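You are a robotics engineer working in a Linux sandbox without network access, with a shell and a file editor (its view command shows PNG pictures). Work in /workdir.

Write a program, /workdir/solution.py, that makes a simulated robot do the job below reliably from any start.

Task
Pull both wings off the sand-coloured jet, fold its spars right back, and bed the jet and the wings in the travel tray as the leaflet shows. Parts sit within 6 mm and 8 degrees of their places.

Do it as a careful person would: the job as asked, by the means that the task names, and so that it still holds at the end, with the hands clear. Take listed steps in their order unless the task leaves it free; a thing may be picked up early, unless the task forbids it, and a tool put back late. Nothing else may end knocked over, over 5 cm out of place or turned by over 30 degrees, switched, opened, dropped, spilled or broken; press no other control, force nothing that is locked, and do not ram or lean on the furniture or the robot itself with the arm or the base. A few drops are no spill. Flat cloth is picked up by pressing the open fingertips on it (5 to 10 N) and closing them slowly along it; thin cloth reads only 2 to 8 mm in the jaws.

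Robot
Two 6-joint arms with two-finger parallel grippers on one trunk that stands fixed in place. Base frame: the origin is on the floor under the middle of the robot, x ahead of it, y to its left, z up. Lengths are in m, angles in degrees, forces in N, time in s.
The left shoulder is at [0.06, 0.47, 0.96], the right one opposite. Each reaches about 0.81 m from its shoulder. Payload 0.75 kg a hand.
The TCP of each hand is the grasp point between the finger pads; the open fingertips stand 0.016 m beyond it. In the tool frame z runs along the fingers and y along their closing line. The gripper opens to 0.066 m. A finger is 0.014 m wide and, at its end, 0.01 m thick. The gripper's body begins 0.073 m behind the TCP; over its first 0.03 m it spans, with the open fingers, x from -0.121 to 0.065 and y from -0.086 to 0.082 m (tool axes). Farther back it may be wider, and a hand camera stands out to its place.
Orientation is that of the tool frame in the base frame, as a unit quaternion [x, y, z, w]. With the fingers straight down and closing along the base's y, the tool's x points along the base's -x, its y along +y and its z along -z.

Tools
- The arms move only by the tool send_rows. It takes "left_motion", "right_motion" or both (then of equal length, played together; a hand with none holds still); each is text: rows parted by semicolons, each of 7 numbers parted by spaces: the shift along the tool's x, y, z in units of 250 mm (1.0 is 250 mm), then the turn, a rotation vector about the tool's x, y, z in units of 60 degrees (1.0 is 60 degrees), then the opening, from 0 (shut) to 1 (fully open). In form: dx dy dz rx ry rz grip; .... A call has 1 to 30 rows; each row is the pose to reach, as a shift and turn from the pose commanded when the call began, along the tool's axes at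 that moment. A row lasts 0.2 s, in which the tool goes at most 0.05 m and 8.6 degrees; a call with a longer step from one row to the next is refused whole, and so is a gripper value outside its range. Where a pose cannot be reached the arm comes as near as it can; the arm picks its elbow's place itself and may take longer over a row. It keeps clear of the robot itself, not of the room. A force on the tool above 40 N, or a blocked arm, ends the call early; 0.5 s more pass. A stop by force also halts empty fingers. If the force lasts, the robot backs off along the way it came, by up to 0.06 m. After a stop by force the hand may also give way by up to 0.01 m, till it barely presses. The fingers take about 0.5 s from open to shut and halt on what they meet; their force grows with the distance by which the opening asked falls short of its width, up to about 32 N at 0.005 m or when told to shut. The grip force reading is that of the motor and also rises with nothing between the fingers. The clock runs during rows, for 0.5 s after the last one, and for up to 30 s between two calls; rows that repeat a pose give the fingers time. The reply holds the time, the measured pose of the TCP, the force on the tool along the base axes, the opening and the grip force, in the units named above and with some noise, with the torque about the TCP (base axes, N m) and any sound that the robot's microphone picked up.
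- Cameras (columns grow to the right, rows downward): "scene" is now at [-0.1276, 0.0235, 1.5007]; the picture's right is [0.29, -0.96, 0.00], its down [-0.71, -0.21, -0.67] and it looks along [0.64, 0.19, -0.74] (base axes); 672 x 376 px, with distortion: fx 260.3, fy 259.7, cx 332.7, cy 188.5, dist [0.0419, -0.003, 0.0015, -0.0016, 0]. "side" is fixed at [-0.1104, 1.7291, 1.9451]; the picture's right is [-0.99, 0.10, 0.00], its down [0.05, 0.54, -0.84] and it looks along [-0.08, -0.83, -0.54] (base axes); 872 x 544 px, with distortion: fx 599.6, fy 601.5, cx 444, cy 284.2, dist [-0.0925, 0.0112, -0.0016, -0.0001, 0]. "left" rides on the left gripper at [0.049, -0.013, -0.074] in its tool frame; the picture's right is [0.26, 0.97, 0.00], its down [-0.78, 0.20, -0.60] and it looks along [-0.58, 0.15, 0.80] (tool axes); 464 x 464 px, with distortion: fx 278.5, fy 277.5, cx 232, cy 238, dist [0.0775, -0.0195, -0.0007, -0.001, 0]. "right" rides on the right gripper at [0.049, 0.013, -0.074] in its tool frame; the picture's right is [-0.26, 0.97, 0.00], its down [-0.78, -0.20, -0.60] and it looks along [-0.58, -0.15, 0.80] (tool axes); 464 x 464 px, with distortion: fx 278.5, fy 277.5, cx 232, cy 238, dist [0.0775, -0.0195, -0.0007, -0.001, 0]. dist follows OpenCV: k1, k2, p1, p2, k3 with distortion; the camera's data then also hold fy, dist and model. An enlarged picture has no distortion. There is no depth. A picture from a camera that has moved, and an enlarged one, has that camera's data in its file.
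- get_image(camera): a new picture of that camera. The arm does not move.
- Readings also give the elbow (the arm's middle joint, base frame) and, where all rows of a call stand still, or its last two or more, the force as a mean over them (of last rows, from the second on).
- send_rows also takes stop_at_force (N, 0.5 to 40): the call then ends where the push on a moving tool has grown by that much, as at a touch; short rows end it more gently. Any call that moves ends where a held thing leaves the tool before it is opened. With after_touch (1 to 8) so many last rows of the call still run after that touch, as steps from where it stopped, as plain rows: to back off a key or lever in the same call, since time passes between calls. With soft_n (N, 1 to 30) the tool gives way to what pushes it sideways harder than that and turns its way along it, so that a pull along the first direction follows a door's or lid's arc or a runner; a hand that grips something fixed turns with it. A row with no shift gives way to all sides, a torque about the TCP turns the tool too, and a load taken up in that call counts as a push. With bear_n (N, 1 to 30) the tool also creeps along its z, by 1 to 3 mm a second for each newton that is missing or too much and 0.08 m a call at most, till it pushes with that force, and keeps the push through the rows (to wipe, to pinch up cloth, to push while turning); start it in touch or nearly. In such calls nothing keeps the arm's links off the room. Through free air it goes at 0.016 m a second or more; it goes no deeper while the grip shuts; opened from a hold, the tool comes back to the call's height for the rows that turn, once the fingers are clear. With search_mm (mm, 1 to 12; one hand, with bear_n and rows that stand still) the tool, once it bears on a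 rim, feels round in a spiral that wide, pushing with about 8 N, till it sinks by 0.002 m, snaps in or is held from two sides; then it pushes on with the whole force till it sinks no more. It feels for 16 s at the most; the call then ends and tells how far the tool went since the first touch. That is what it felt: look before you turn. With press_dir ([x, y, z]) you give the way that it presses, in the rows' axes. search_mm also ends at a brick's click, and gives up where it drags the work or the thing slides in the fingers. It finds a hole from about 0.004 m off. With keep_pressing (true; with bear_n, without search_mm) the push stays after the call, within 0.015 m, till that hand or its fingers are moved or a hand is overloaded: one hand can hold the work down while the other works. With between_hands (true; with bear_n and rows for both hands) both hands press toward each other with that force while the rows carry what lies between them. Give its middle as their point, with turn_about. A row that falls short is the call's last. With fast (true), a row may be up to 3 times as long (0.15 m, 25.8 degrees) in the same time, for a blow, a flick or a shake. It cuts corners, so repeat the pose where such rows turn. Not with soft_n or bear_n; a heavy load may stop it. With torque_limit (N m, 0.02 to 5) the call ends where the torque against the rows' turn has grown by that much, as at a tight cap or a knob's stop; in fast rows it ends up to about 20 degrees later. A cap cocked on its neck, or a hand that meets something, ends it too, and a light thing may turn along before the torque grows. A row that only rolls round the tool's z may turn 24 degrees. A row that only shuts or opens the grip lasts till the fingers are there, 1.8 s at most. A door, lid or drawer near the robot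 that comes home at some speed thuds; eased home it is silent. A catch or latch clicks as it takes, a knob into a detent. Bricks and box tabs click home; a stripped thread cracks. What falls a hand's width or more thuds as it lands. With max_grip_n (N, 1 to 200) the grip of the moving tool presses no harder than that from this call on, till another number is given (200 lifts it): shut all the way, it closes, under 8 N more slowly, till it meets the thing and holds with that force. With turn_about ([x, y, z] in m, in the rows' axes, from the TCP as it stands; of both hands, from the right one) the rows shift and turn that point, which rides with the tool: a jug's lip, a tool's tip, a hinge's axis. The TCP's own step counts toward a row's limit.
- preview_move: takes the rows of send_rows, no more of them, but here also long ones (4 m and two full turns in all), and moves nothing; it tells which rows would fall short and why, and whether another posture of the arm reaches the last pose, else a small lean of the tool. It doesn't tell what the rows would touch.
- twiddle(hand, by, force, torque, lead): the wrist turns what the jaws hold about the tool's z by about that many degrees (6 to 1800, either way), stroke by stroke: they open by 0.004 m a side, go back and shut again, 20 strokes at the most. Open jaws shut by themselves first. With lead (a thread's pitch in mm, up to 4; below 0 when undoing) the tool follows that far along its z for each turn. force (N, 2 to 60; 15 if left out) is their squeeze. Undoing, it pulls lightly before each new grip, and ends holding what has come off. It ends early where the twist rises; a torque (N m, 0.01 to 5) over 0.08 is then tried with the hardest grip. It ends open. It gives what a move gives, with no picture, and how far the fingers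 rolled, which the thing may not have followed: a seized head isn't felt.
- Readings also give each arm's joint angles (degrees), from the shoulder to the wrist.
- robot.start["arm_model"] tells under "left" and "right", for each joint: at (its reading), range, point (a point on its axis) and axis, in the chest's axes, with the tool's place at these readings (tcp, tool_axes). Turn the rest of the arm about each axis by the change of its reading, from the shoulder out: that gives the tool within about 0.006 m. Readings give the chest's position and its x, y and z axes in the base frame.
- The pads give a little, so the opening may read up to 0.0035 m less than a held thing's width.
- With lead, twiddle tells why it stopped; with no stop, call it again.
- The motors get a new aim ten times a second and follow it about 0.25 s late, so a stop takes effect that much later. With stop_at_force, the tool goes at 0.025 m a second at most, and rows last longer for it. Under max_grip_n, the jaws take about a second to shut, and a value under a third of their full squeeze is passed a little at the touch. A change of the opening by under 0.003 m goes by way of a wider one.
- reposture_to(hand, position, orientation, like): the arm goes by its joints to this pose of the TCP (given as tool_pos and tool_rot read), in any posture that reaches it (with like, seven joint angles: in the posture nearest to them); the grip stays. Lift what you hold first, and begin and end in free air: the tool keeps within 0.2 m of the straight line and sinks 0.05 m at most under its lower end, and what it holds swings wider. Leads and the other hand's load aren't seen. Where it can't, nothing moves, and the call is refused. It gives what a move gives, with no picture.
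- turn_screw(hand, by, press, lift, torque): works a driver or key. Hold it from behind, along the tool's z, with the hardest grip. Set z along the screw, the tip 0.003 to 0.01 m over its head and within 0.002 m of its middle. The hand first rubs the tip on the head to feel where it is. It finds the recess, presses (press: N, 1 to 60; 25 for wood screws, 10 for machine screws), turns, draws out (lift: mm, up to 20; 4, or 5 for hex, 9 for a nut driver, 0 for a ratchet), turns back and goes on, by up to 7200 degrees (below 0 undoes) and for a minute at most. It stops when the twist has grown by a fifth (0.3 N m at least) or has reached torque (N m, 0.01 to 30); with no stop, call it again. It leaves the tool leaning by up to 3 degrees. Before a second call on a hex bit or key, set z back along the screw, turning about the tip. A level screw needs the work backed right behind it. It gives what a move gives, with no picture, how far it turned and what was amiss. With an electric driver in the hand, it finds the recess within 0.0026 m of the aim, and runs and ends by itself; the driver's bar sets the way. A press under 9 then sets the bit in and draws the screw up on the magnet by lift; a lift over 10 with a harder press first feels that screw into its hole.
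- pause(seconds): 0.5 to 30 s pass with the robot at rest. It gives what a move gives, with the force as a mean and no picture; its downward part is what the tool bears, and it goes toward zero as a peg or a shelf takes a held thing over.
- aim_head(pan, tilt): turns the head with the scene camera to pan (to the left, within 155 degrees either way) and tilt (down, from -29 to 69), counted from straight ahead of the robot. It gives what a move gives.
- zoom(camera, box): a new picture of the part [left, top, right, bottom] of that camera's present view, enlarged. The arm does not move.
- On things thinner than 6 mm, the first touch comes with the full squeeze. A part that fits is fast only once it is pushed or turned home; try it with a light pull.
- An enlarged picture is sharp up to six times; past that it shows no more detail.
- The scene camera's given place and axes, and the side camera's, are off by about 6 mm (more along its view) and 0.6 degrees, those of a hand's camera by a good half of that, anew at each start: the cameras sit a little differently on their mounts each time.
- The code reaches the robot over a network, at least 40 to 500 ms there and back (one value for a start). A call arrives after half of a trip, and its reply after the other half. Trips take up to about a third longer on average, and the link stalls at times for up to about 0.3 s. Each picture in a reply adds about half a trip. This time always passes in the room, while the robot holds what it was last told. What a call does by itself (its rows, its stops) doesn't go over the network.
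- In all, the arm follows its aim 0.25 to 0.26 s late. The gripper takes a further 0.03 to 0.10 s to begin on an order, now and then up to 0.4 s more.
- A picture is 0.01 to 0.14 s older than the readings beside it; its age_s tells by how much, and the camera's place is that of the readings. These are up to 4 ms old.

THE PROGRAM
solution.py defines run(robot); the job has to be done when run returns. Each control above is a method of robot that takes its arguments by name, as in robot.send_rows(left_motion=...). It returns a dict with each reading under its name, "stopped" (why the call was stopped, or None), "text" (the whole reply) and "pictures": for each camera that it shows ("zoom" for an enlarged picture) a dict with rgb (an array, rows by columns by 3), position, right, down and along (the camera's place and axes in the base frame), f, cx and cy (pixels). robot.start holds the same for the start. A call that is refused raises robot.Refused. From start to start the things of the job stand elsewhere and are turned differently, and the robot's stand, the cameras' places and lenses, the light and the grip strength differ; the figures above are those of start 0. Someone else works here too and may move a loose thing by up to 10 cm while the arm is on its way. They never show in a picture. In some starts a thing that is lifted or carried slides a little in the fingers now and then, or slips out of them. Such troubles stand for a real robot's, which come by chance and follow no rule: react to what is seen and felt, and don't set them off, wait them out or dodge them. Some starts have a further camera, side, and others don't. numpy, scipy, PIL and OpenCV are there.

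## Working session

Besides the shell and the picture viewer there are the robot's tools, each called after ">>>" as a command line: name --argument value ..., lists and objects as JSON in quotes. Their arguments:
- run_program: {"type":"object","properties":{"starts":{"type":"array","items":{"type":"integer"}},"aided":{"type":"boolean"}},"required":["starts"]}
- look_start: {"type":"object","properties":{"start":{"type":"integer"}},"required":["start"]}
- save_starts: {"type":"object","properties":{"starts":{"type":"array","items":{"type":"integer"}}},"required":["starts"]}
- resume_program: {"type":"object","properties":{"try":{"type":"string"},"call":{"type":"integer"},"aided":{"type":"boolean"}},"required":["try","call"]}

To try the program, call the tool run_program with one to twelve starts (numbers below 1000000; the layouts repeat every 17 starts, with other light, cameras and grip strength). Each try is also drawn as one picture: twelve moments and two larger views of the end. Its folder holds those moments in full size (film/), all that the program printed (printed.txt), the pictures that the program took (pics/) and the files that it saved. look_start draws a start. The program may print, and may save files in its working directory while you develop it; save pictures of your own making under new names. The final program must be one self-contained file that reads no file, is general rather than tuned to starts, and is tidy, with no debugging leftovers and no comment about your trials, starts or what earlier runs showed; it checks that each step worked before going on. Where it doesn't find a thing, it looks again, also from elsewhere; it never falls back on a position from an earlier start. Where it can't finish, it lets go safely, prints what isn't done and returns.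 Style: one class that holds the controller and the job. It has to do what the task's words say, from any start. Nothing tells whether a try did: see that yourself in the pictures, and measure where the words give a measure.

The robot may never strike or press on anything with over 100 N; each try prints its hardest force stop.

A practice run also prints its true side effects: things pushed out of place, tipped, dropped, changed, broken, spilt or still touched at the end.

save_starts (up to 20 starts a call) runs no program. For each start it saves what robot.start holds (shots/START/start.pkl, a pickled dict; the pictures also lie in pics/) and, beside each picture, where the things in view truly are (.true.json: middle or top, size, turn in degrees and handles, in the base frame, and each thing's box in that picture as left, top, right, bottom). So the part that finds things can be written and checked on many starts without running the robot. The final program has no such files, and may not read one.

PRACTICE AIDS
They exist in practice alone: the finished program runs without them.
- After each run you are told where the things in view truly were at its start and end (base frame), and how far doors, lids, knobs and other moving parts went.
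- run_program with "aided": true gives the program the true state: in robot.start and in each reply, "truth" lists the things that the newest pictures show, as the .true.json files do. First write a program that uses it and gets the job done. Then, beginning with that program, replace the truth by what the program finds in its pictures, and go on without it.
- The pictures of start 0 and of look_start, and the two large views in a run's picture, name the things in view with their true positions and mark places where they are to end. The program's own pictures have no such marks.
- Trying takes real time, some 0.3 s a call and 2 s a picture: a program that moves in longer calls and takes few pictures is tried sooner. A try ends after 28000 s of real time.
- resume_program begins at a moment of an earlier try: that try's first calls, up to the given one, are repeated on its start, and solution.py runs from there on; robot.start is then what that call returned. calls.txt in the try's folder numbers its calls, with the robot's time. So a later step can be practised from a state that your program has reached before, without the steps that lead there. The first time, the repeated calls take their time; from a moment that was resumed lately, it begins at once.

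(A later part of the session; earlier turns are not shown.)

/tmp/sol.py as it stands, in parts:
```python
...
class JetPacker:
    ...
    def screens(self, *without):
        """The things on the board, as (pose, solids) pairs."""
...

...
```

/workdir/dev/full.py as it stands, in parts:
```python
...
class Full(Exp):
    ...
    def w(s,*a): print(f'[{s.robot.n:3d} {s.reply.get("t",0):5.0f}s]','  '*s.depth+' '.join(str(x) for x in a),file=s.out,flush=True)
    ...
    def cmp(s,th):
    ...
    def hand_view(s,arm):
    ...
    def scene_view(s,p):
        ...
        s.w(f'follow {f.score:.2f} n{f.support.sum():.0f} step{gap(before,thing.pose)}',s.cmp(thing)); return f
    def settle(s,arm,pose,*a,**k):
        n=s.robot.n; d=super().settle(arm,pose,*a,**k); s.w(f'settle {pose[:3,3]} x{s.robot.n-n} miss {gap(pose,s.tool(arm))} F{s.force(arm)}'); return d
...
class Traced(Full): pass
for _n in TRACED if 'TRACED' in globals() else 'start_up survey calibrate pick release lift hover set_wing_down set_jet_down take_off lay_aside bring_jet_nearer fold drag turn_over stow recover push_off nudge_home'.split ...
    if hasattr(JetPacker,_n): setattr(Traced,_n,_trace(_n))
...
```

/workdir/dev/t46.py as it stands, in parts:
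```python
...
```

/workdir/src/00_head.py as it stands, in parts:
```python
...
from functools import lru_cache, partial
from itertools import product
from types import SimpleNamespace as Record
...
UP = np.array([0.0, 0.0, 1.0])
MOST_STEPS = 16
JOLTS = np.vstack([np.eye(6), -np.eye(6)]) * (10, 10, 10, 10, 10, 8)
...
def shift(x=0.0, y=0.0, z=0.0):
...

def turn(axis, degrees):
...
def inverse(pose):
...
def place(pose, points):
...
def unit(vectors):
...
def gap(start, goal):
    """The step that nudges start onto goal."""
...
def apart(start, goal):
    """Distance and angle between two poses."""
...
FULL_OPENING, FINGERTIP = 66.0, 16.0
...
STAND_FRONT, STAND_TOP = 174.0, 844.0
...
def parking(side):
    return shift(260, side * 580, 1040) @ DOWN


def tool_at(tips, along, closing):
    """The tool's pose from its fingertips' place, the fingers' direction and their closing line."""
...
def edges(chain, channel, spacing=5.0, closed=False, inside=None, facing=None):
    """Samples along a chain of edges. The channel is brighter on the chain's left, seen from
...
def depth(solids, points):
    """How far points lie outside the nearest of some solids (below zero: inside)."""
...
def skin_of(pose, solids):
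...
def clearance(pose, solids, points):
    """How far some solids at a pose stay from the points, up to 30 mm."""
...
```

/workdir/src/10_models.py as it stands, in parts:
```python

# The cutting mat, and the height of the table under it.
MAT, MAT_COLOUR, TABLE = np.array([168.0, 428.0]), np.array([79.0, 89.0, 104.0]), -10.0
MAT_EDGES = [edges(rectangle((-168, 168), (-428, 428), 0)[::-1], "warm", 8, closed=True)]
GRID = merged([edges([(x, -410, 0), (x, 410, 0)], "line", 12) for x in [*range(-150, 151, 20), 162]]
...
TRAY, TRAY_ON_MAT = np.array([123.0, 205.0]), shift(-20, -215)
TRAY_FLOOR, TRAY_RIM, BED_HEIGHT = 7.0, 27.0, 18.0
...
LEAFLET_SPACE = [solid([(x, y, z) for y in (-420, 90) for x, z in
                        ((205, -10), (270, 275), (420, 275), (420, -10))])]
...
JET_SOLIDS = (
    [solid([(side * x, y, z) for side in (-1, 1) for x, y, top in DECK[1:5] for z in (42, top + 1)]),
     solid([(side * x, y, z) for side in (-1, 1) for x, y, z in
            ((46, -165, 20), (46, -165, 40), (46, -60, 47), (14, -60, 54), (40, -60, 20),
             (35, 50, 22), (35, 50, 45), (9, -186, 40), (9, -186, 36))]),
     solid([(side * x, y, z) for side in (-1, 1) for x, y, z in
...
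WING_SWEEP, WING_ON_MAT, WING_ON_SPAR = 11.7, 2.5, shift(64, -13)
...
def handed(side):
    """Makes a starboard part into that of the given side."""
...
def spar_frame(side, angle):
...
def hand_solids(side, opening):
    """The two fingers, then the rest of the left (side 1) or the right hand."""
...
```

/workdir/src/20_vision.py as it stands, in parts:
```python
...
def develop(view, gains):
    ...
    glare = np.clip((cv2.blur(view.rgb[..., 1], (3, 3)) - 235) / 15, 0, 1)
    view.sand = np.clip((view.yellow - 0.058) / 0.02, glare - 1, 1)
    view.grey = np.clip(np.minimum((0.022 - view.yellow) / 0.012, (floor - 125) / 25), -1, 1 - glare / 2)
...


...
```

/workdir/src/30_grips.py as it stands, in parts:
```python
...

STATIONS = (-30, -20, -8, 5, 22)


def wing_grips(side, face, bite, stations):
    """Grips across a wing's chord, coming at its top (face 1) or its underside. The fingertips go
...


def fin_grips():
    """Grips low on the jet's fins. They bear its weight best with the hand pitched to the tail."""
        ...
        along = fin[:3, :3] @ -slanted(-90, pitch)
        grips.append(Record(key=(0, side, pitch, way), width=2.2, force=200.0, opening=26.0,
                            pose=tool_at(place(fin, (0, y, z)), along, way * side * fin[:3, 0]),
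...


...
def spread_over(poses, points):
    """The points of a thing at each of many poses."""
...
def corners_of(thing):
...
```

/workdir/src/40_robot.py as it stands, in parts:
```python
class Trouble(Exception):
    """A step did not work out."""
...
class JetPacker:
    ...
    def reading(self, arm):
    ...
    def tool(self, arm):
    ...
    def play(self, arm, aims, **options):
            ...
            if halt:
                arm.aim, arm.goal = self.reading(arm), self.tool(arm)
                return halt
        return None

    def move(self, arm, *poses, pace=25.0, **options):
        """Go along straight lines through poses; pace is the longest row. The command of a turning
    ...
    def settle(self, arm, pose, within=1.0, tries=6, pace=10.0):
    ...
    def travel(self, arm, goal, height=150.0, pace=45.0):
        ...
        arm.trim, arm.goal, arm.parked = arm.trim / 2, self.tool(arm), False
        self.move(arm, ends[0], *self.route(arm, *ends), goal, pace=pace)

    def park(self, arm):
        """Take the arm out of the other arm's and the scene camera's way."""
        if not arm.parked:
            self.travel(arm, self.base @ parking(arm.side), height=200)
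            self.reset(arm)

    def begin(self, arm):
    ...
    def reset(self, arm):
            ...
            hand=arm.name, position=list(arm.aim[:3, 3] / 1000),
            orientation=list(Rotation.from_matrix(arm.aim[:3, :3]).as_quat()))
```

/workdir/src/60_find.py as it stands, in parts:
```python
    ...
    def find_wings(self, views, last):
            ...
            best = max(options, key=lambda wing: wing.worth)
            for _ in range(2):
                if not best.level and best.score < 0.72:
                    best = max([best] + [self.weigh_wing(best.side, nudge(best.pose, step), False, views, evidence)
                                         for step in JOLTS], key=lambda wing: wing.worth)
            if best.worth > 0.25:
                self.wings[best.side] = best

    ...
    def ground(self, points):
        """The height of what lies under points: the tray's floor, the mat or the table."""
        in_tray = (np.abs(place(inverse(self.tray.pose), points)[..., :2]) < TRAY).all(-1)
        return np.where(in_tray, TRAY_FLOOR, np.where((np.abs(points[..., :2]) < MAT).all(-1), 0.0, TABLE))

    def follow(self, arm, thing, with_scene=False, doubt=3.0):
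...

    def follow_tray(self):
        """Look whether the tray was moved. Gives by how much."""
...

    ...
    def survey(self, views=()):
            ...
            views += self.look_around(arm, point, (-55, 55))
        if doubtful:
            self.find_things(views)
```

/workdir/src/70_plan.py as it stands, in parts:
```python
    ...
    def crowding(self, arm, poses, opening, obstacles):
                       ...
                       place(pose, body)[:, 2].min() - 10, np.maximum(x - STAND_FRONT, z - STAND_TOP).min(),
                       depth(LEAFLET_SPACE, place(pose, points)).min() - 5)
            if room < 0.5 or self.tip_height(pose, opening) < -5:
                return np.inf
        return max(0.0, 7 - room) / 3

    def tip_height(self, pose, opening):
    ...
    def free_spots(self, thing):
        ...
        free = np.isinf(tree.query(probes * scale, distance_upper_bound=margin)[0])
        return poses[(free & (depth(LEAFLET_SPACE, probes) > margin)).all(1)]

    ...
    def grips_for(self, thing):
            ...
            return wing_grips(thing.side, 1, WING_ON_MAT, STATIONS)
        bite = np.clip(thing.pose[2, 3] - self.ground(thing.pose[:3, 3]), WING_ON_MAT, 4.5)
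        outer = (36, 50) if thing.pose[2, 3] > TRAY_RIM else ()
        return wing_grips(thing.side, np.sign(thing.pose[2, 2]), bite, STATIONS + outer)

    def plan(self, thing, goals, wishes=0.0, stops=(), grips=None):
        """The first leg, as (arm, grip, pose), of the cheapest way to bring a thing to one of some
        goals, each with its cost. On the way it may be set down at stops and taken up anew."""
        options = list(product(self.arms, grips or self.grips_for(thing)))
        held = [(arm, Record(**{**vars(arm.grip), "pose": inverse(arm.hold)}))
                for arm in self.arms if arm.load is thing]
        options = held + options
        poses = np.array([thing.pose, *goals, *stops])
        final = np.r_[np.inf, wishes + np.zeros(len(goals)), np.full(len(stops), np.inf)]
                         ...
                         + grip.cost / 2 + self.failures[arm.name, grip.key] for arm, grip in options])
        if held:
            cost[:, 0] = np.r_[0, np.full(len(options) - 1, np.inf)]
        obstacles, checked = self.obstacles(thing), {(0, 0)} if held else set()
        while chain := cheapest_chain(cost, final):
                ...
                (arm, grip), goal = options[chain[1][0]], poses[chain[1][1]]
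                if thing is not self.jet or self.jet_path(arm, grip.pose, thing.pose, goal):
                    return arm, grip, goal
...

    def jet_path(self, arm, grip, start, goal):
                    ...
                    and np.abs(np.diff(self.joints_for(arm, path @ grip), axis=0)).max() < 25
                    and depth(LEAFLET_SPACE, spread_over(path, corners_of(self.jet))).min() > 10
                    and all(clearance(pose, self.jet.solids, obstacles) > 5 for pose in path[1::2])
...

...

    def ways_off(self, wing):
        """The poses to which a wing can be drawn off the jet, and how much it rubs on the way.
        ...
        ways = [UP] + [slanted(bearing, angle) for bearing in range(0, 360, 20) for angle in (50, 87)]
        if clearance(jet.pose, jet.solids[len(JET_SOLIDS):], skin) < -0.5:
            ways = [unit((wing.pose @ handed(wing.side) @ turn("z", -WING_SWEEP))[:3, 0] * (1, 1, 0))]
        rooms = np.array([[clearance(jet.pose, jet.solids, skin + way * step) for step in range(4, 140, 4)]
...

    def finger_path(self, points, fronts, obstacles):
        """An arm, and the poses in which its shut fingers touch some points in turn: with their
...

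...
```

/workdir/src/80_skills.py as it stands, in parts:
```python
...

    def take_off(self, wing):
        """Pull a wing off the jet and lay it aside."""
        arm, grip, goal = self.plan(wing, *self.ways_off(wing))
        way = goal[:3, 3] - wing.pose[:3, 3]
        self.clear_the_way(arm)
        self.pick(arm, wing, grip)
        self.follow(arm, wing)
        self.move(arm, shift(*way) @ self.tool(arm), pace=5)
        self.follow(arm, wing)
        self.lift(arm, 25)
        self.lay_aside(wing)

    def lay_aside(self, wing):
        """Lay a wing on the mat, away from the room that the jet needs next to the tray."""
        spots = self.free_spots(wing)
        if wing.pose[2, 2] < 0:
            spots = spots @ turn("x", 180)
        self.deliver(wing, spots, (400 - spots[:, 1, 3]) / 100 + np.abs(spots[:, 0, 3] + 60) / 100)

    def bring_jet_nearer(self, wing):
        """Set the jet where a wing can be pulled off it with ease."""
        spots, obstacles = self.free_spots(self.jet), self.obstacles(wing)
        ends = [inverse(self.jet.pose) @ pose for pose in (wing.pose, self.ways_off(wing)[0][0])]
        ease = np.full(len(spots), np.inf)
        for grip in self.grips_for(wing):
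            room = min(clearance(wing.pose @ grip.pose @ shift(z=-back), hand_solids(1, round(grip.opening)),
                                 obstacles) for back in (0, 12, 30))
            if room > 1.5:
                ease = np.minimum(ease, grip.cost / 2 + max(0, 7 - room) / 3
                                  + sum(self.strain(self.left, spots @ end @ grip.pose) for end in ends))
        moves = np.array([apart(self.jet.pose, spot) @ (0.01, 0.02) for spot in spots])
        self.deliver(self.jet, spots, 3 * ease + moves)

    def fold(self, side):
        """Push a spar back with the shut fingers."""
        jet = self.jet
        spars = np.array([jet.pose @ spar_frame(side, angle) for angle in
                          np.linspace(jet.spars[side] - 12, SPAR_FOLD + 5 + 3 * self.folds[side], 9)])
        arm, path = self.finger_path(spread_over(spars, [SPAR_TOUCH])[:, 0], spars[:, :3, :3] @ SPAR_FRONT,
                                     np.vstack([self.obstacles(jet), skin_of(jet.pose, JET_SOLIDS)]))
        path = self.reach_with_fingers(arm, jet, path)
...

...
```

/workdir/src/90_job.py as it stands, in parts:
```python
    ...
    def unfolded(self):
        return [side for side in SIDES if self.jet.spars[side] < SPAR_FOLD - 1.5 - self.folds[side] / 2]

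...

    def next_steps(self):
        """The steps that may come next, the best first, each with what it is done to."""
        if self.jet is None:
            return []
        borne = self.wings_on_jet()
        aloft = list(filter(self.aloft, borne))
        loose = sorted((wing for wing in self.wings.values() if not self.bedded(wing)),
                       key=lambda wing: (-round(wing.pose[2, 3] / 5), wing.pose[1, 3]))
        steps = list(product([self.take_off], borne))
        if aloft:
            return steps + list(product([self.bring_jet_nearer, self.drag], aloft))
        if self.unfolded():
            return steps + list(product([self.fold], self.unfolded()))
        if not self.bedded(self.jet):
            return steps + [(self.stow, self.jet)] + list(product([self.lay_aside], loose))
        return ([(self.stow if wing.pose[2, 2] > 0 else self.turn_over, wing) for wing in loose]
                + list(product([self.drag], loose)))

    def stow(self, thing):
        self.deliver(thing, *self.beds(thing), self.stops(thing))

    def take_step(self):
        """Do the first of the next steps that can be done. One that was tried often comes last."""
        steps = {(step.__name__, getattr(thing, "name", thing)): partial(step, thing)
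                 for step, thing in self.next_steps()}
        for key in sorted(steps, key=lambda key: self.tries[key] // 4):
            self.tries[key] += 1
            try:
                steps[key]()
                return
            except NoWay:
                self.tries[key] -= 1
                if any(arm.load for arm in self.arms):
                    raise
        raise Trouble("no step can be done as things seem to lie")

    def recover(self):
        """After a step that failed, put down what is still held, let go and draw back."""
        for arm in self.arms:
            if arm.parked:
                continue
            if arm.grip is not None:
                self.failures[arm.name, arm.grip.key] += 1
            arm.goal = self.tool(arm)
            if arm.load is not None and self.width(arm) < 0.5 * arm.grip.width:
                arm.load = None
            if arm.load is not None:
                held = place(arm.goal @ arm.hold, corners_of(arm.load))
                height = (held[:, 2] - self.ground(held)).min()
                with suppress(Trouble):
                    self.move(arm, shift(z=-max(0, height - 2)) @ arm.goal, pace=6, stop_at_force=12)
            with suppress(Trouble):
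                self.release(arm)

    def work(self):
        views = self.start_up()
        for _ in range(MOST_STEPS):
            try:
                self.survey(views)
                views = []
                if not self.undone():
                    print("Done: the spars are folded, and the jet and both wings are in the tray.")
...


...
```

View /workdir/v/a.png

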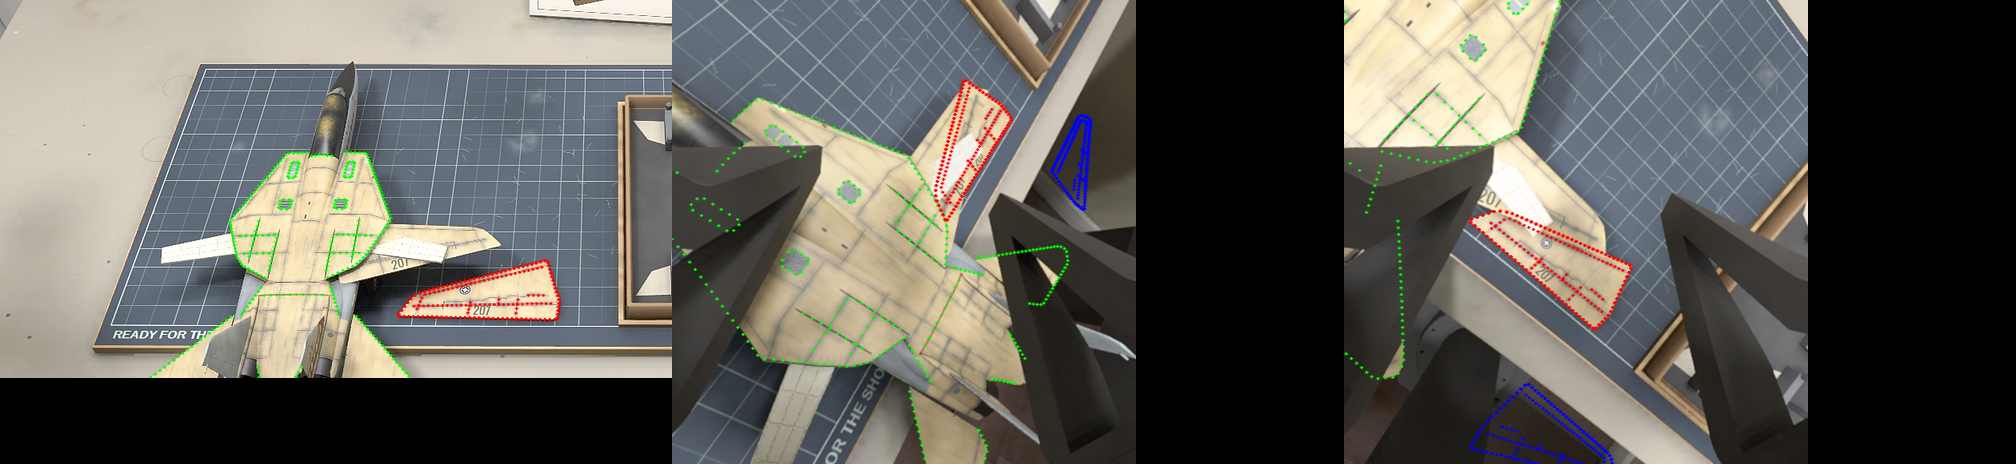

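```bash
cd /workdir && cp -r src /tmp/src_026 && python3 - <<'E'
import re
def sub(f,a,b,n=1):
    s=open('src/'+f).read(); assert s.count(a)>=1,(f,a); assert n!=1 or s.count(a)==1,(f,a,s.count(a)); open('src/'+f,'w').write(s.replace(a,b))
# head
sub('00_head.py','from itertools import product','from itertools import permutations, product')
sub('00_head.py','shift(260, side * 580, 1040)','shift(260, side * 470, 1040)')
sub('00_head.py','MOST_STEPS = 16','MOST_STEPS = 22')
# models
sub('10_models.py','''# The cutting mat, and the height of the table under it.
MAT, MAT_COLOUR, TABLE = np.array([168.0, 428.0]), np.array([79.0, 89.0, 104.0]), -10.0
''','''# The cutting mat; the top and the near edge of the table under it; the wall on the right.
MAT, MAT_COLOUR = np.array([168.0, 428.0]), np.array([79.0, 89.0, 104.0])
TABLE, TABLE_EDGE, WALL = -10.0, -205.0, -635.0
''')
# vision
sub('20_vision.py','view.sand = np.clip((view.yellow - 0.058) / 0.02, glare - 1, 1)','view.sand = np.clip(np.minimum((view.yellow - 0.058) / 0.02, (soft - 45) / 15), glare - 1, 1)')
# grips
s=open('src/30_grips.py').read()
a=s.index('def wing_grips'); b=s.index('def fin_grips')
s=s[:a]+'''def wing_grips(side, face, room, stations, pitches=PITCHES):
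    """Grips across a wing's chord, coming at its top (face 1) or its underside, with some room
    beyond its edges. The fingertips are at a station along its span, and the hand is pitched to its
    root. As the wing tapers, it is the fingers' corners on the root's side that must pass its edges."""
    span, chord = (handed(side) @ turn("z", -WING_SWEEP))[:3, :2].T
    grips = []
    for station, pitch, way in product(stations, pitches, (-1, 1)):
        sine, cosine = np.sin(np.radians(pitch)), np.cos(np.radians(pitch))
        raised = 10 * max(0, -sine)
        bite = min(room, 4.5 + raised)
        tips = place(handed(side), (station, -8.5 - 0.21 * station, face * (5 * abs(sine) - bite)))
        width = 43.3 - 0.467 * station
        grips.append(Record(key=(side, station, pitch, way), width=width, force=20.0,
                            pose=tool_at(tips, sine * span - face * cosine * UP, way * chord),
                            opening=min(FULL_OPENING, width + 16),
                            cost=(pitch / 40) ** 2 + ((station + 8) / 35) ** 2
                            + 12 * (bite - raised < 1.5)))
    return grips


def changed(grip, **changes):
    return Record(**{**vars(grip), **changes})


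def pulling_grips(side):
    """Hard grips on a wing at the jet, with the hand leaning away from the jet."""
    return [changed(grip, force=HARDEST) for grip in wing_grips(side, 1, 12, STATIONS, OUTWARD)]


def spar_grips(side, angle):
    """Grips across a bare spar, with the hand leaning away from the jet."""
    seat = spar_frame(side, angle) @ WING_ON_SPAR @ shift(y=9) @ handed(side)
    return [changed(grip, pose=seat @ grip.pose, width=18.3, opening=40.0, force=HARDEST)
            for grip in wing_grips(side, 1, 12, [-19], OUTWARD)]


'''+s[b:]
s=s.replace('STATIONS = (-30, -20, -8, 5, 22)\n','STATIONS, OUTWARD = (-30, -20, -8, 5, 22), (-42, -30)\nPITCHES, HARDEST = (*OUTWARD, -15, 0, 10, 18, 25, 33, 40, 47), 200.0\n').replace('force=200.0','force=HARDEST')
open('src/30_grips.py','w').write(s)
# robot
sub('40_robot.py','''        self.move(arm, ends[0], *self.route(arm, *ends), goal, pace=pace)
''','''        self.move(arm, ends[0], *self.route(arm, *ends), goal, pace=pace)
        if apart(self.tool(arm), goal)[0] > 14:
            raise Trouble(f"the {arm.name} arm did not get where it was sent")
''')
sub('40_robot.py','''            self.travel(arm, self.base @ parking(arm.side), height=200)
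            self.reset(arm)
''','''            for _ in range(2):
                with suppress(Trouble):
                    self.travel(arm, self.base @ parking(arm.side), height=200)
                    break
            self.reset(arm)
''')
sub('40_robot.py','''            orientation=list(Rotation.from_matrix(arm.aim[:3, :3]).as_quat()))''','''            orientation=list(Rotation.from_matrix(arm.aim[:3, :3]).as_quat()))
        if self.reply["stopped"]:
            arm.aim = self.reading(arm)
''')
sub('40_robot.py','''                arm.aim, arm.goal = self.reading(arm), self.tool(arm)
                return halt''','''                arm.aim, arm.goal = self.reading(arm), self.tool(arm)
                if "left the tool" in halt:
                    arm.load = None
                return halt''')
# find
sub('60_find.py','''            if best.worth > 0.25:
''','''            if best.worth > 0.25 and best.score > 0.2:
''')
sub('60_find.py','''        """The height of what lies under points: the tray's floor, the mat or the table."""
        in_tray = (np.abs(place(inverse(self.tray.pose), points)[..., :2]) < TRAY).all(-1)
        return np.where(in_tray, TRAY_FLOOR, np.where((np.abs(points[..., :2]) < MAT).all(-1), 0.0, TABLE))
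''','''        """The height of what lies under points: the tray's floor, the mat, the table or nothing."""
        in_tray = (np.abs(place(inverse(self.tray.pose), points)[..., :2]) < TRAY).all(-1)
        on_mat = (np.abs(points[..., :2]) < MAT).all(-1)
        return np.select([in_tray, on_mat, points[..., 0] > TABLE_EDGE], [TRAY_FLOOR, 0.0, TABLE], -700.0)
''')
sub('60_find.py','''        if doubtful:
            self.find_things(views)
''','''        if doubtful:
            self.wings.update(last)
            self.find_things(views)
''')
sub('60_find.py','''    def follow_tray(self):''','''    def follow_jet(self, arm, way):
        """Look how far the jet came along as something on it was pulled some way."""
        jet, before = self.jet, self.jet.pose
        views = [self.hand_view(arm), self.scene_view(place(before, corners_of(jet)))]
        jet.pose = max((self.fit(jet, views, (30, 30, 2, 2, 2, 8), (9, 6, 3, 2), shift(*part * way) @ before)
                        for part in np.linspace(0, 1, 5)), key=lambda fit: fit.worth).pose
        return gap(before, jet.pose)[:3] @ way / (way @ way)

    def follow_tray(self):''')
# plan
sub('70_plan.py','''                       depth(LEAFLET_SPACE, place(pose, points)).min() - 5)
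            if room < 0.5 or self.tip_height(pose, opening) < -5:
                return np.inf
        return max(0.0, 7 - room) / 3
''','''                       self.leeway(place(pose, points)).min() - 5)
            if room < 0.5:
                return np.inf
        return max(0.0, 7 - room) / 3

    def leeway(self, points):
        """How far points stay from the leaflet, the wall and the robot's stand."""
        x, _, z = np.moveaxis(place(inverse(self.base), points), -1, 0)
        return np.min([depth(LEAFLET_SPACE, points), points[..., 1] - WALL,
                       np.maximum(x - STAND_FRONT, z - STAND_TOP)], axis=0)
''')
sub('70_plan.py','(free & (depth(LEAFLET_SPACE, probes) > margin))','(free & (self.leeway(probes) > margin))')
sub('70_plan.py','depth(LEAFLET_SPACE, spread_over(path, corners_of(self.jet))).min() > 10','self.leeway(spread_over(path, corners_of(self.jet))).min() > 10')
sub('70_plan.py','''        bite = np.clip(thing.pose[2, 3] - self.ground(thing.pose[:3, 3]), WING_ON_MAT, 4.5)
        outer = (36, 50) if thing.pose[2, 3] > TRAY_RIM else ()
        return wing_grips(thing.side, np.sign(thing.pose[2, 2]), bite, STATIONS + outer)

    def plan(self, thing, goals, wishes=0.0, stops=(), grips=None):''','''        room = max(WING_ON_MAT, thing.pose[2, 3] - self.ground(thing.pose[:3, 3]))
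        outer = (36, 50) if thing.pose[2, 3] > TRAY_RIM else ()
        return wing_grips(thing.side, np.sign(thing.pose[2, 2]), room, STATIONS + outer)

    def plan(self, thing, goals, wishes=0.0, stops=(), grips=None, arms=None):''')
sub('70_plan.py','''        options = list(product(self.arms, grips or self.grips_for(thing)))
        held = [(arm, Record(**{**vars(arm.grip), "pose": inverse(arm.hold)}))
                for arm in self.arms if arm.load is thing]
        options = held + options
''','''        held = [(arm, changed(arm.grip, pose=inverse(arm.hold))) for arm in self.arms if arm.load is thing]
        options = held + list(product(arms or self.arms, grips or self.grips_for(thing)))
''')
sub('70_plan.py','''        if held:
            cost[:, 0] = np.r_[0, np.full(len(options) - 1, np.inf)]
''','''        cost[[self.tip_height(thing.pose @ grip.pose, grip.opening) < -5 for _, grip in options], 0] = np.inf
        if held:
            cost[:, 0] = np.r_[0, np.full(len(options) - 1, np.inf)]
''')
sub('70_plan.py','''                if thing is not self.jet or self.jet_path(arm, grip.pose, thing.pose, goal):''','''                if thing is not self.jet or grips or self.jet_path(arm, grip.pose, thing.pose, goal):''')
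sub('70_plan.py','''    def ways_off(self, wing):''','''    def on_spar(self, wing):
        spars = self.jet.solids[len(JET_SOLIDS):]
        return clearance(self.jet.pose, spars, skin_of(wing.pose, wing.solids)) < -0.5

    def ways_off(self, wing):''')
sub('70_plan.py','''        if clearance(jet.pose, jet.solids[len(JET_SOLIDS):], skin) < -0.5:
''','''        if self.on_spar(wing):
''')
sub('70_plan.py','''    def finger_path(self''','''    def ease(self, arm, thing, grips, spots):
        """For each of some spots of the jet, what it costs an arm to take the jet there by the
        easiest of some grips, or to take a wing on it and draw it off."""
        ends = [thing.pose] + ([] if thing is self.jet else self.ways_off(thing)[0][:1])
        obstacles, least = self.obstacles(thing), np.full(len(spots), np.inf)
        for grip in grips:
            hand = hand_solids(arm.side, round(grip.opening))
            room = min(clearance(thing.pose @ grip.pose @ shift(z=-back), hand, obstacles)
                       for back in (0, 12, 30))
            if room > 1.5:
                strain = sum(self.strain(arm, spots @ (inverse(self.jet.pose) @ end @ grip.pose)) for end in ends)
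                least = np.minimum(least, strain + grip.cost / 2 + max(0, 7 - room) / 3)
        return least

    def finger_path(self''')
# skills
s=open('src/80_skills.py').read()
a=s.index('    def take_off'); b=s.index('    def lay_aside')
s=s[:a]+'''    def take_off(self, wing):
        """Pull a wing off the jet with one hand, and lay it aside."""
        arm, grip, goal = self.plan(wing, *self.ways_off(wing))
        way = goal[:3, 3] - wing.pose[:3, 3]
        first = way * min(1, 40 / np.linalg.norm(way))
        self.clear_the_way(arm)
        self.pick(arm, wing, grip)
        self.follow(arm, wing)
        self.move(arm, shift(*first) @ self.tool(arm), pace=5)
        if self.follow_jet(arm, first) > 0.7:
            raise Trouble(f"the {wing.name} sits tight")
        self.move(arm, shift(*way - first) @ arm.goal, pace=5)
        self.follow(arm, wing)
        self.lift(arm, 25)
        self.lay_aside(wing)

    def pull_apart(self, wing):
        """Pull off a wing that sits tight, while the other hand holds the jet by its other spar."""
        jet, holds = self.jet, spar_grips(-wing.side, self.spars[-wing.side])
        to_the_left = (wing.pose @ handed(wing.side))[1, 0] > 0
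        arm, holder = self.arms if to_the_left else self.arms[::-1]
        _, grip, goal = self.plan(wing, *self.ways_off(wing), grips=pulling_grips(wing.side), arms=[arm])
        _, hold, _ = self.plan(jet, [jet.pose], grips=holds, arms=[holder])
        way, seat = goal[:3, 3] - wing.pose[:3, 3], inverse(jet.pose) @ wing.pose
        self.clear_the_way(holder)
        self.pick(holder, jet, hold)
        self.follow(holder, jet)
        wing.pose = jet.pose @ seat
        self.pick(arm, wing, grip)
        self.move(arm, shift(*way + 25 * unit(way)) @ self.tool(arm), pace=4)
        self.follow(arm, wing)
        self.follow(holder, jet)
        if clearance(jet.pose, jet.solids, skin_of(wing.pose, wing.solids)) < 1:
            raise Trouble(f"the {wing.name} did not come off")
        holder.goal = self.tool(holder)
        self.release(holder, 60)
        self.lift(arm, 25)
        self.lay_aside(wing)

'''+s[b:]
a=s.index('    def bring_jet_nearer'); b=s.index('    def fold')
s=s[:a]+'''    def bring_jet_nearer(self, wing):
        """Set the jet where the left hand can pull a wing off it with ease."""
        spots = self.free_spots(self.jet)
        self.shift_jet(spots, self.ease(self.left, wing, self.grips_for(wing), spots))

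    def bring_jet_between(self, wing):
        """Set the jet where one hand can hold it while the other pulls a wing off."""
        spots, holds = self.free_spots(self.jet), spar_grips(-wing.side, self.spars[-wing.side])
        self.shift_jet(spots, np.min([self.ease(arm, wing, pulling_grips(wing.side), spots)
                                      + self.ease(holder, self.jet, holds, spots)
                                      for arm, holder in permutations(self.arms)], axis=0))

    def shift_jet(self, spots, ease):
        moves = np.array([apart(self.jet.pose, spot) @ (0.01, 0.02) for spot in spots])
        self.deliver(self.jet, spots, 3 * ease + moves)

'''+s[b:]
s=s.replace('SPAR_FOLD + 5 + 3 * self.folds[side], 9)','SPAR_FOLD + 9 + 3 * self.folds[side], 9)')
open('src/80_skills.py','w').write(s)
# job
s=open('src/90_job.py').read()
s=s.replace('SPAR_FOLD - 1.5 - self.folds[side] / 2]','SPAR_FOLD - 0.6 - 0.7 * self.folds[side]]')
a=s.index('    def next_steps'); b=s.index('    def stow')
s=s[:a]+'''    def next_steps(self):
        """The steps that may come next, the best first, each with what it is done to."""
        if self.jet is None:
            return []
        borne = self.wings_on_jet()
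        aloft = list(filter(self.aloft, borne))
        tight = [wing for wing in aloft if self.tries["take_off", wing.name]
                 or self.on_spar(wing) and not wing.level]
        loose = sorted((wing for wing in self.wings.values() if not self.bedded(wing)),
                       key=lambda wing: (-round(wing.pose[2, 3] / 5), wing.pose[1, 3]))
        steps = [(self.take_off, wing) for wing in borne if not any(wing is other for other in tight)]
        if aloft:
            return (steps + list(product([self.pull_apart, self.bring_jet_between, self.take_off], tight))
                    + list(product([self.bring_jet_nearer, self.drag], aloft)))
        if self.unfolded():
            return steps + list(product([self.fold], self.unfolded()))
        if not self.bedded(self.jet):
            return steps + [(self.stow, self.jet)] + list(product([self.lay_aside], loose))
        return ([(self.stow if wing.pose[2, 2] > 0 else self.turn_over, wing) for wing in loose]
                + list(product([self.drag], loose)))

'''+s[b:]
a=s.index('    def take_step'); b=s.index('    def work')
s=s[:a]+'''    def take_step(self):
        """Do the first of the next steps that can be done. One that was tried often comes last,
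        and one that only makes way for another counts as four tries."""
        steps = {(step.__name__, getattr(thing, "name", thing)): partial(step, thing)
                 for step, thing in self.next_steps()}
        for key in sorted(steps, key=lambda key: self.tries[key] // 4):
            count = 4 if key[0] in ("drag", "lay_aside", "bring_jet_nearer", "bring_jet_between") else 1
            self.tries[key] += count
            try:
                steps[key]()
                return
            except NoWay:
                self.tries[key] -= count
                if any(arm.load for arm in self.arms):
                    raise
        raise Trouble("no step can be done as things seem to lie")

    def put_down(self, arm):
        """Lower what a hand holds till it rests on whatever is under it."""
        thing = arm.load
        skin = skin_of(arm.goal @ arm.hold, thing.solids)[::3]
        drop, most = 0, min((skin[:, 2] - self.ground(skin)).min(), self.tip_height(arm.goal, self.width(arm)))
        while drop < min(most, 400) - 2 and all(clearance(pose, solids, skin - drop * UP) > 3
                                                for pose, solids in self.screens(thing)):
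            drop += 2
        self.move(arm, shift(z=-drop) @ arm.goal, pace=6, stop_at_force=12)

    def recover(self):
        """After a step that failed, put down what is still held, let go and draw back."""
        for arm in self.arms:
            if arm.parked:
                continue
            if arm.grip is not None:
                self.failures[arm.name, arm.grip.key] += 1
            arm.goal = self.tool(arm)
            if arm.load is not None and self.width(arm) > 0.5 * arm.grip.width:
                with suppress(Trouble):
                    self.put_down(arm)
            with suppress(Trouble):
                self.release(arm)
            arm.load = None

'''+s[b:]
open('src/90_job.py','w').write(s)
E
sed -i "s/bring_jet_nearer fold/bring_jet_nearer bring_jet_between pull_apart fold/" dev/full.py
python3 - <<'E'
s=open('/workdir/dev/full.py').read()
s=s.replace("    def settle(s,arm,pose","    def follow_jet(s,*a):\n        r=super().follow_jet(*a); s.w(f'jet came along {r:.2f}',s.cmp(s.jet)); return r\n    def settle(s,arm,pose")
open('/workdir/dev/full.py','w').write(s)
E
cd dev; python3 t46.py 026_start0 293 302 | cut -c1-150 | tail -22; cat t36.py
```

```text
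    starboard wing False [-90.38 169.16  46.08] -> [-90.37 169.15  46.04] h-70 t4 sc0.61 w2.09 mis1.4
    starboard wing False [-90.38 169.16  46.08] -> [-90.37 169.15  46.05] h-70 t4 sc0.61 w2.09 mis1.4
    starboard wing False [-100.38  169.16   46.08] -> [-100.76  166.7    50.44] h-71 t9 sc0.20 w-0.41 mis1.6
    starboard wing False [-90.38 159.16  46.08] -> [-90.37 169.12  46.07] h-70 t4 sc0.62 w2.09 mis1.4
    starboard wing False [-90.38 169.16  36.08] -> [-90.38 169.14  46.06] h-70 t4 sc0.62 w2.10 mis1.4
    starboard wing False [-90.38 169.16  46.08] -> [-90.38 169.14  46.06] h-70 t4 sc0.62 w2.10 mis1.4
    starboard wing False [-90.38 169.16  46.08] -> [-90.39 169.16  46.11] h-70 t4 sc0.62 w2.10 mis1.5
    starboard wing False [-90.38 169.16  46.08] -> [-90.38 169.15  46.09] h-70 t4 sc0.61 w2.09 mis1.4
    starboard wing False [-80.38 169.14  46.06] -> [-79.71 177.92  49.02] h-71 t4 sc0.16 w-0.62 mis0.3
    starboard wing False [-90.38 179.14  46.06] -> [-90.37 169.18  46.06] h-70 t4 sc0.61 w2.09 mis1.4
    starboard wing False [-90.38 169.14  56.06] -> [-90.38 169.16  46.08] h-70 t4 sc0.61 w2.09 mis1.4
    starboard wing False [-90.38 169.14  46.06] -> [-90.38 169.16  46.09] h-70 t4 sc0.61 w2.09 mis1.4
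    starboard wing False [-90.38 169.14  46.06] -> [-90.37 169.14  46.04] h-70 t4 sc0.61 w2.09 mis1.4
    starboard wing False [-90.38 169.14  46.06] -> [-90.37 169.15  46.05] h-70 t4 sc0.61 w2.09 mis1.4
    starboard wing False [-100.38  169.14   46.06] -> [-100.76  166.7    50.43] h-71 t9 sc0.20 w-0.41 mis1.7
    starboard wing False [-90.38 159.14  46.06] -> [-90.38 169.12  46.07] h-70 t4 sc0.62 w2.09 mis1.4
    starboard wing False [-90.38 169.14  36.06] -> [-90.38 169.14  46.06] h-70 t4 sc0.62 w2.10 mis1.4
    starboard wing False [-90.38 169.14  46.06] -> [-90.38 169.14  46.06] h-70 t4 sc0.62 w2.10 mis1.4
    starboard wing False [-90.38 169.14  46.06] -> [-90.39 169.16  46.11] h-70 t4 sc0.62 w2.10 mis1.5
    starboard wing False [-90.38 169.14  46.06] -> [-90.38 169.15  46.09] h-70 t4 sc0.61 w2.09 mis1.4
port wing [-113.05  112.93    2.84] -93.66792863197497 0.7478631221838008 6.054046867543235
starboard wing [-90.38 169.14  46.06] -69.78229104351747 0.6168625447355018 2.0972327940124433
from lib import *
from truth import truth
np.set_printoptions(precision=0)
def world(s):
    st=pickle.load(open(f'/workdir/shots/{s}/start.pkl','rb'))
    p=JetPacker(Record(start=st)); T=truth(s); B=np.array(T['travel board']['centre'])*1e3+[0,0,3]
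    p.base=shift(*-B); p.tray=new_tray(TRAY_ON_MAT)
    j=T['sand-coloured jet']; p.jet=new_jet(shift(*(np.array(j['centre'])*1e3-B)[:2])@turn('z',j['yaw']+90),p.spars)
    for side,n in SIDES.items():
        w=T.get(f'sand-coloured {n} wing')
        if w: p.wings[side]=new_wing(side,shift(*(np.array(w['centre'])*1e3-B))@turn('z',w['yaw']+90)@turn('x',180*(w['tilt']>90)))
    F=pickle.load(open('found9.pkl','rb')).get(s%17)
    if F:
        if s%17==13: p.jet.pose=F['jet']
        for side,w in p.wings.items():
            if s%17==7 and side==1: continue
            t=T[f'sand-coloured {SIDES[side]} wing']
            if 1<t['tilt']<90: w.pose=frame(F['wings'][side][:3,:3],w.pose[:3,3]-(0,0,0.4))
            elif w.pose[2,3]<4: w.pose[2,3]=2.5
        if s%17==7: p.wings[1].pose=frame(F['wings'][1][:3,:3],p.wings[1].pose[:3,3]) if s!=7 else shift(111,123,2.5)@turn('z',-61)@turn('x',180)
    return p
def show(arm,grip,goal): return f'{arm.name[0]}{grip.key[1:]}->{goal[:3,3]}{heading(goal):.0f}'+(f' t{lean(goal):.0f}' if lean(goal)>1 else '')
def deliver(p,thing,goals,wishes=0.,stops=()):
    t=time.time(); arm,grip,goal=p.plan(thing,goals,wishes,stops); print('    ',thing.name,show(arm,grip,goal),'%.1fs'%(time.time()-t))
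    if thing is p.jet:
        for w in p.wings_on_jet(): w.pose=goal@inverse(thing.pose)@w.pose
    thing.pose=goal if p.ground(goal[:3,3])<=0 else p.beds(thing)[0][0]; arm.load=None
def take_off(p,wing):
    arm,grip,g=p.plan(wing,*p.ways_off(wing)); way=g[:3,3]-wing.pose[:3,3]
    print('     off',wing.name,way,show(arm,grip,g)); wing.pose=shift(z=25)@g; arm.load,arm.grip,arm.hold=wing,grip,inverse(grip.pose); p.lay_aside(wing)
def reach(p,arm,thing,path):
    print('     fingers',thing.name,arm.name,'lean %.0f'%lean(path[0]),path[-1][:3,3]-path[0][:3,3])
    if thing is not p.jet: thing.pose=shift(*(path[-1][:3,3]-path[0][:3,3]))@thing.pose
    return path
def fold(p,side):
    _fold(p,side); p.spars[side]=48; p.jet.solids=new_jet(p.jet.pose,p.spars).solids
_fold=JetPacker.fold
def turn_over(p,wing):
    grips=wing_grips(wing.side, -1, WING_ON_MAT, [22])
    giver, grip, _ = p.plan(wing, [shift(z=30) @ wing.pose], grips=grips); taker=p.right if giver is p.left else p.left
    giver.load,giver.grip,giver.hold=wing,grip,inverse(grip.pose); p.reply=dict(p.reply,left_width=grip.width/1e3)
    pose,g=p.meeting(giver,taker); print('     flip',grip.key,g.key,p.joints_for(giver,pose@grip.pose),p.joints_for(taker,pose@g.pose)); giver.load=None; wing.pose=pose
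    taker.load,taker.grip,taker.hold=wing,g,inverse(g.pose); p.stow(wing)
if __name__=='__main__':
  JetPacker.deliver=deliver; JetPacker.take_off=take_off; JetPacker.fold=fold; JetPacker.turn_over=turn_over
  JetPacker.reach_with_fingers=reach; JetPacker.move=JetPacker.settle=lambda *a,**k:0
  for s in map(int,sys.argv[1:]):
    p=world(s); print(s,-p.base[:2,3])
    for k in range(12):
        if not p.undone(): break
        for st,x in p.next_steps():
            try: st(x); break
            except NoWay as e: print('    NOWAY',st.__name__,e); p.left.load=p.right.load=None
        else: break
```

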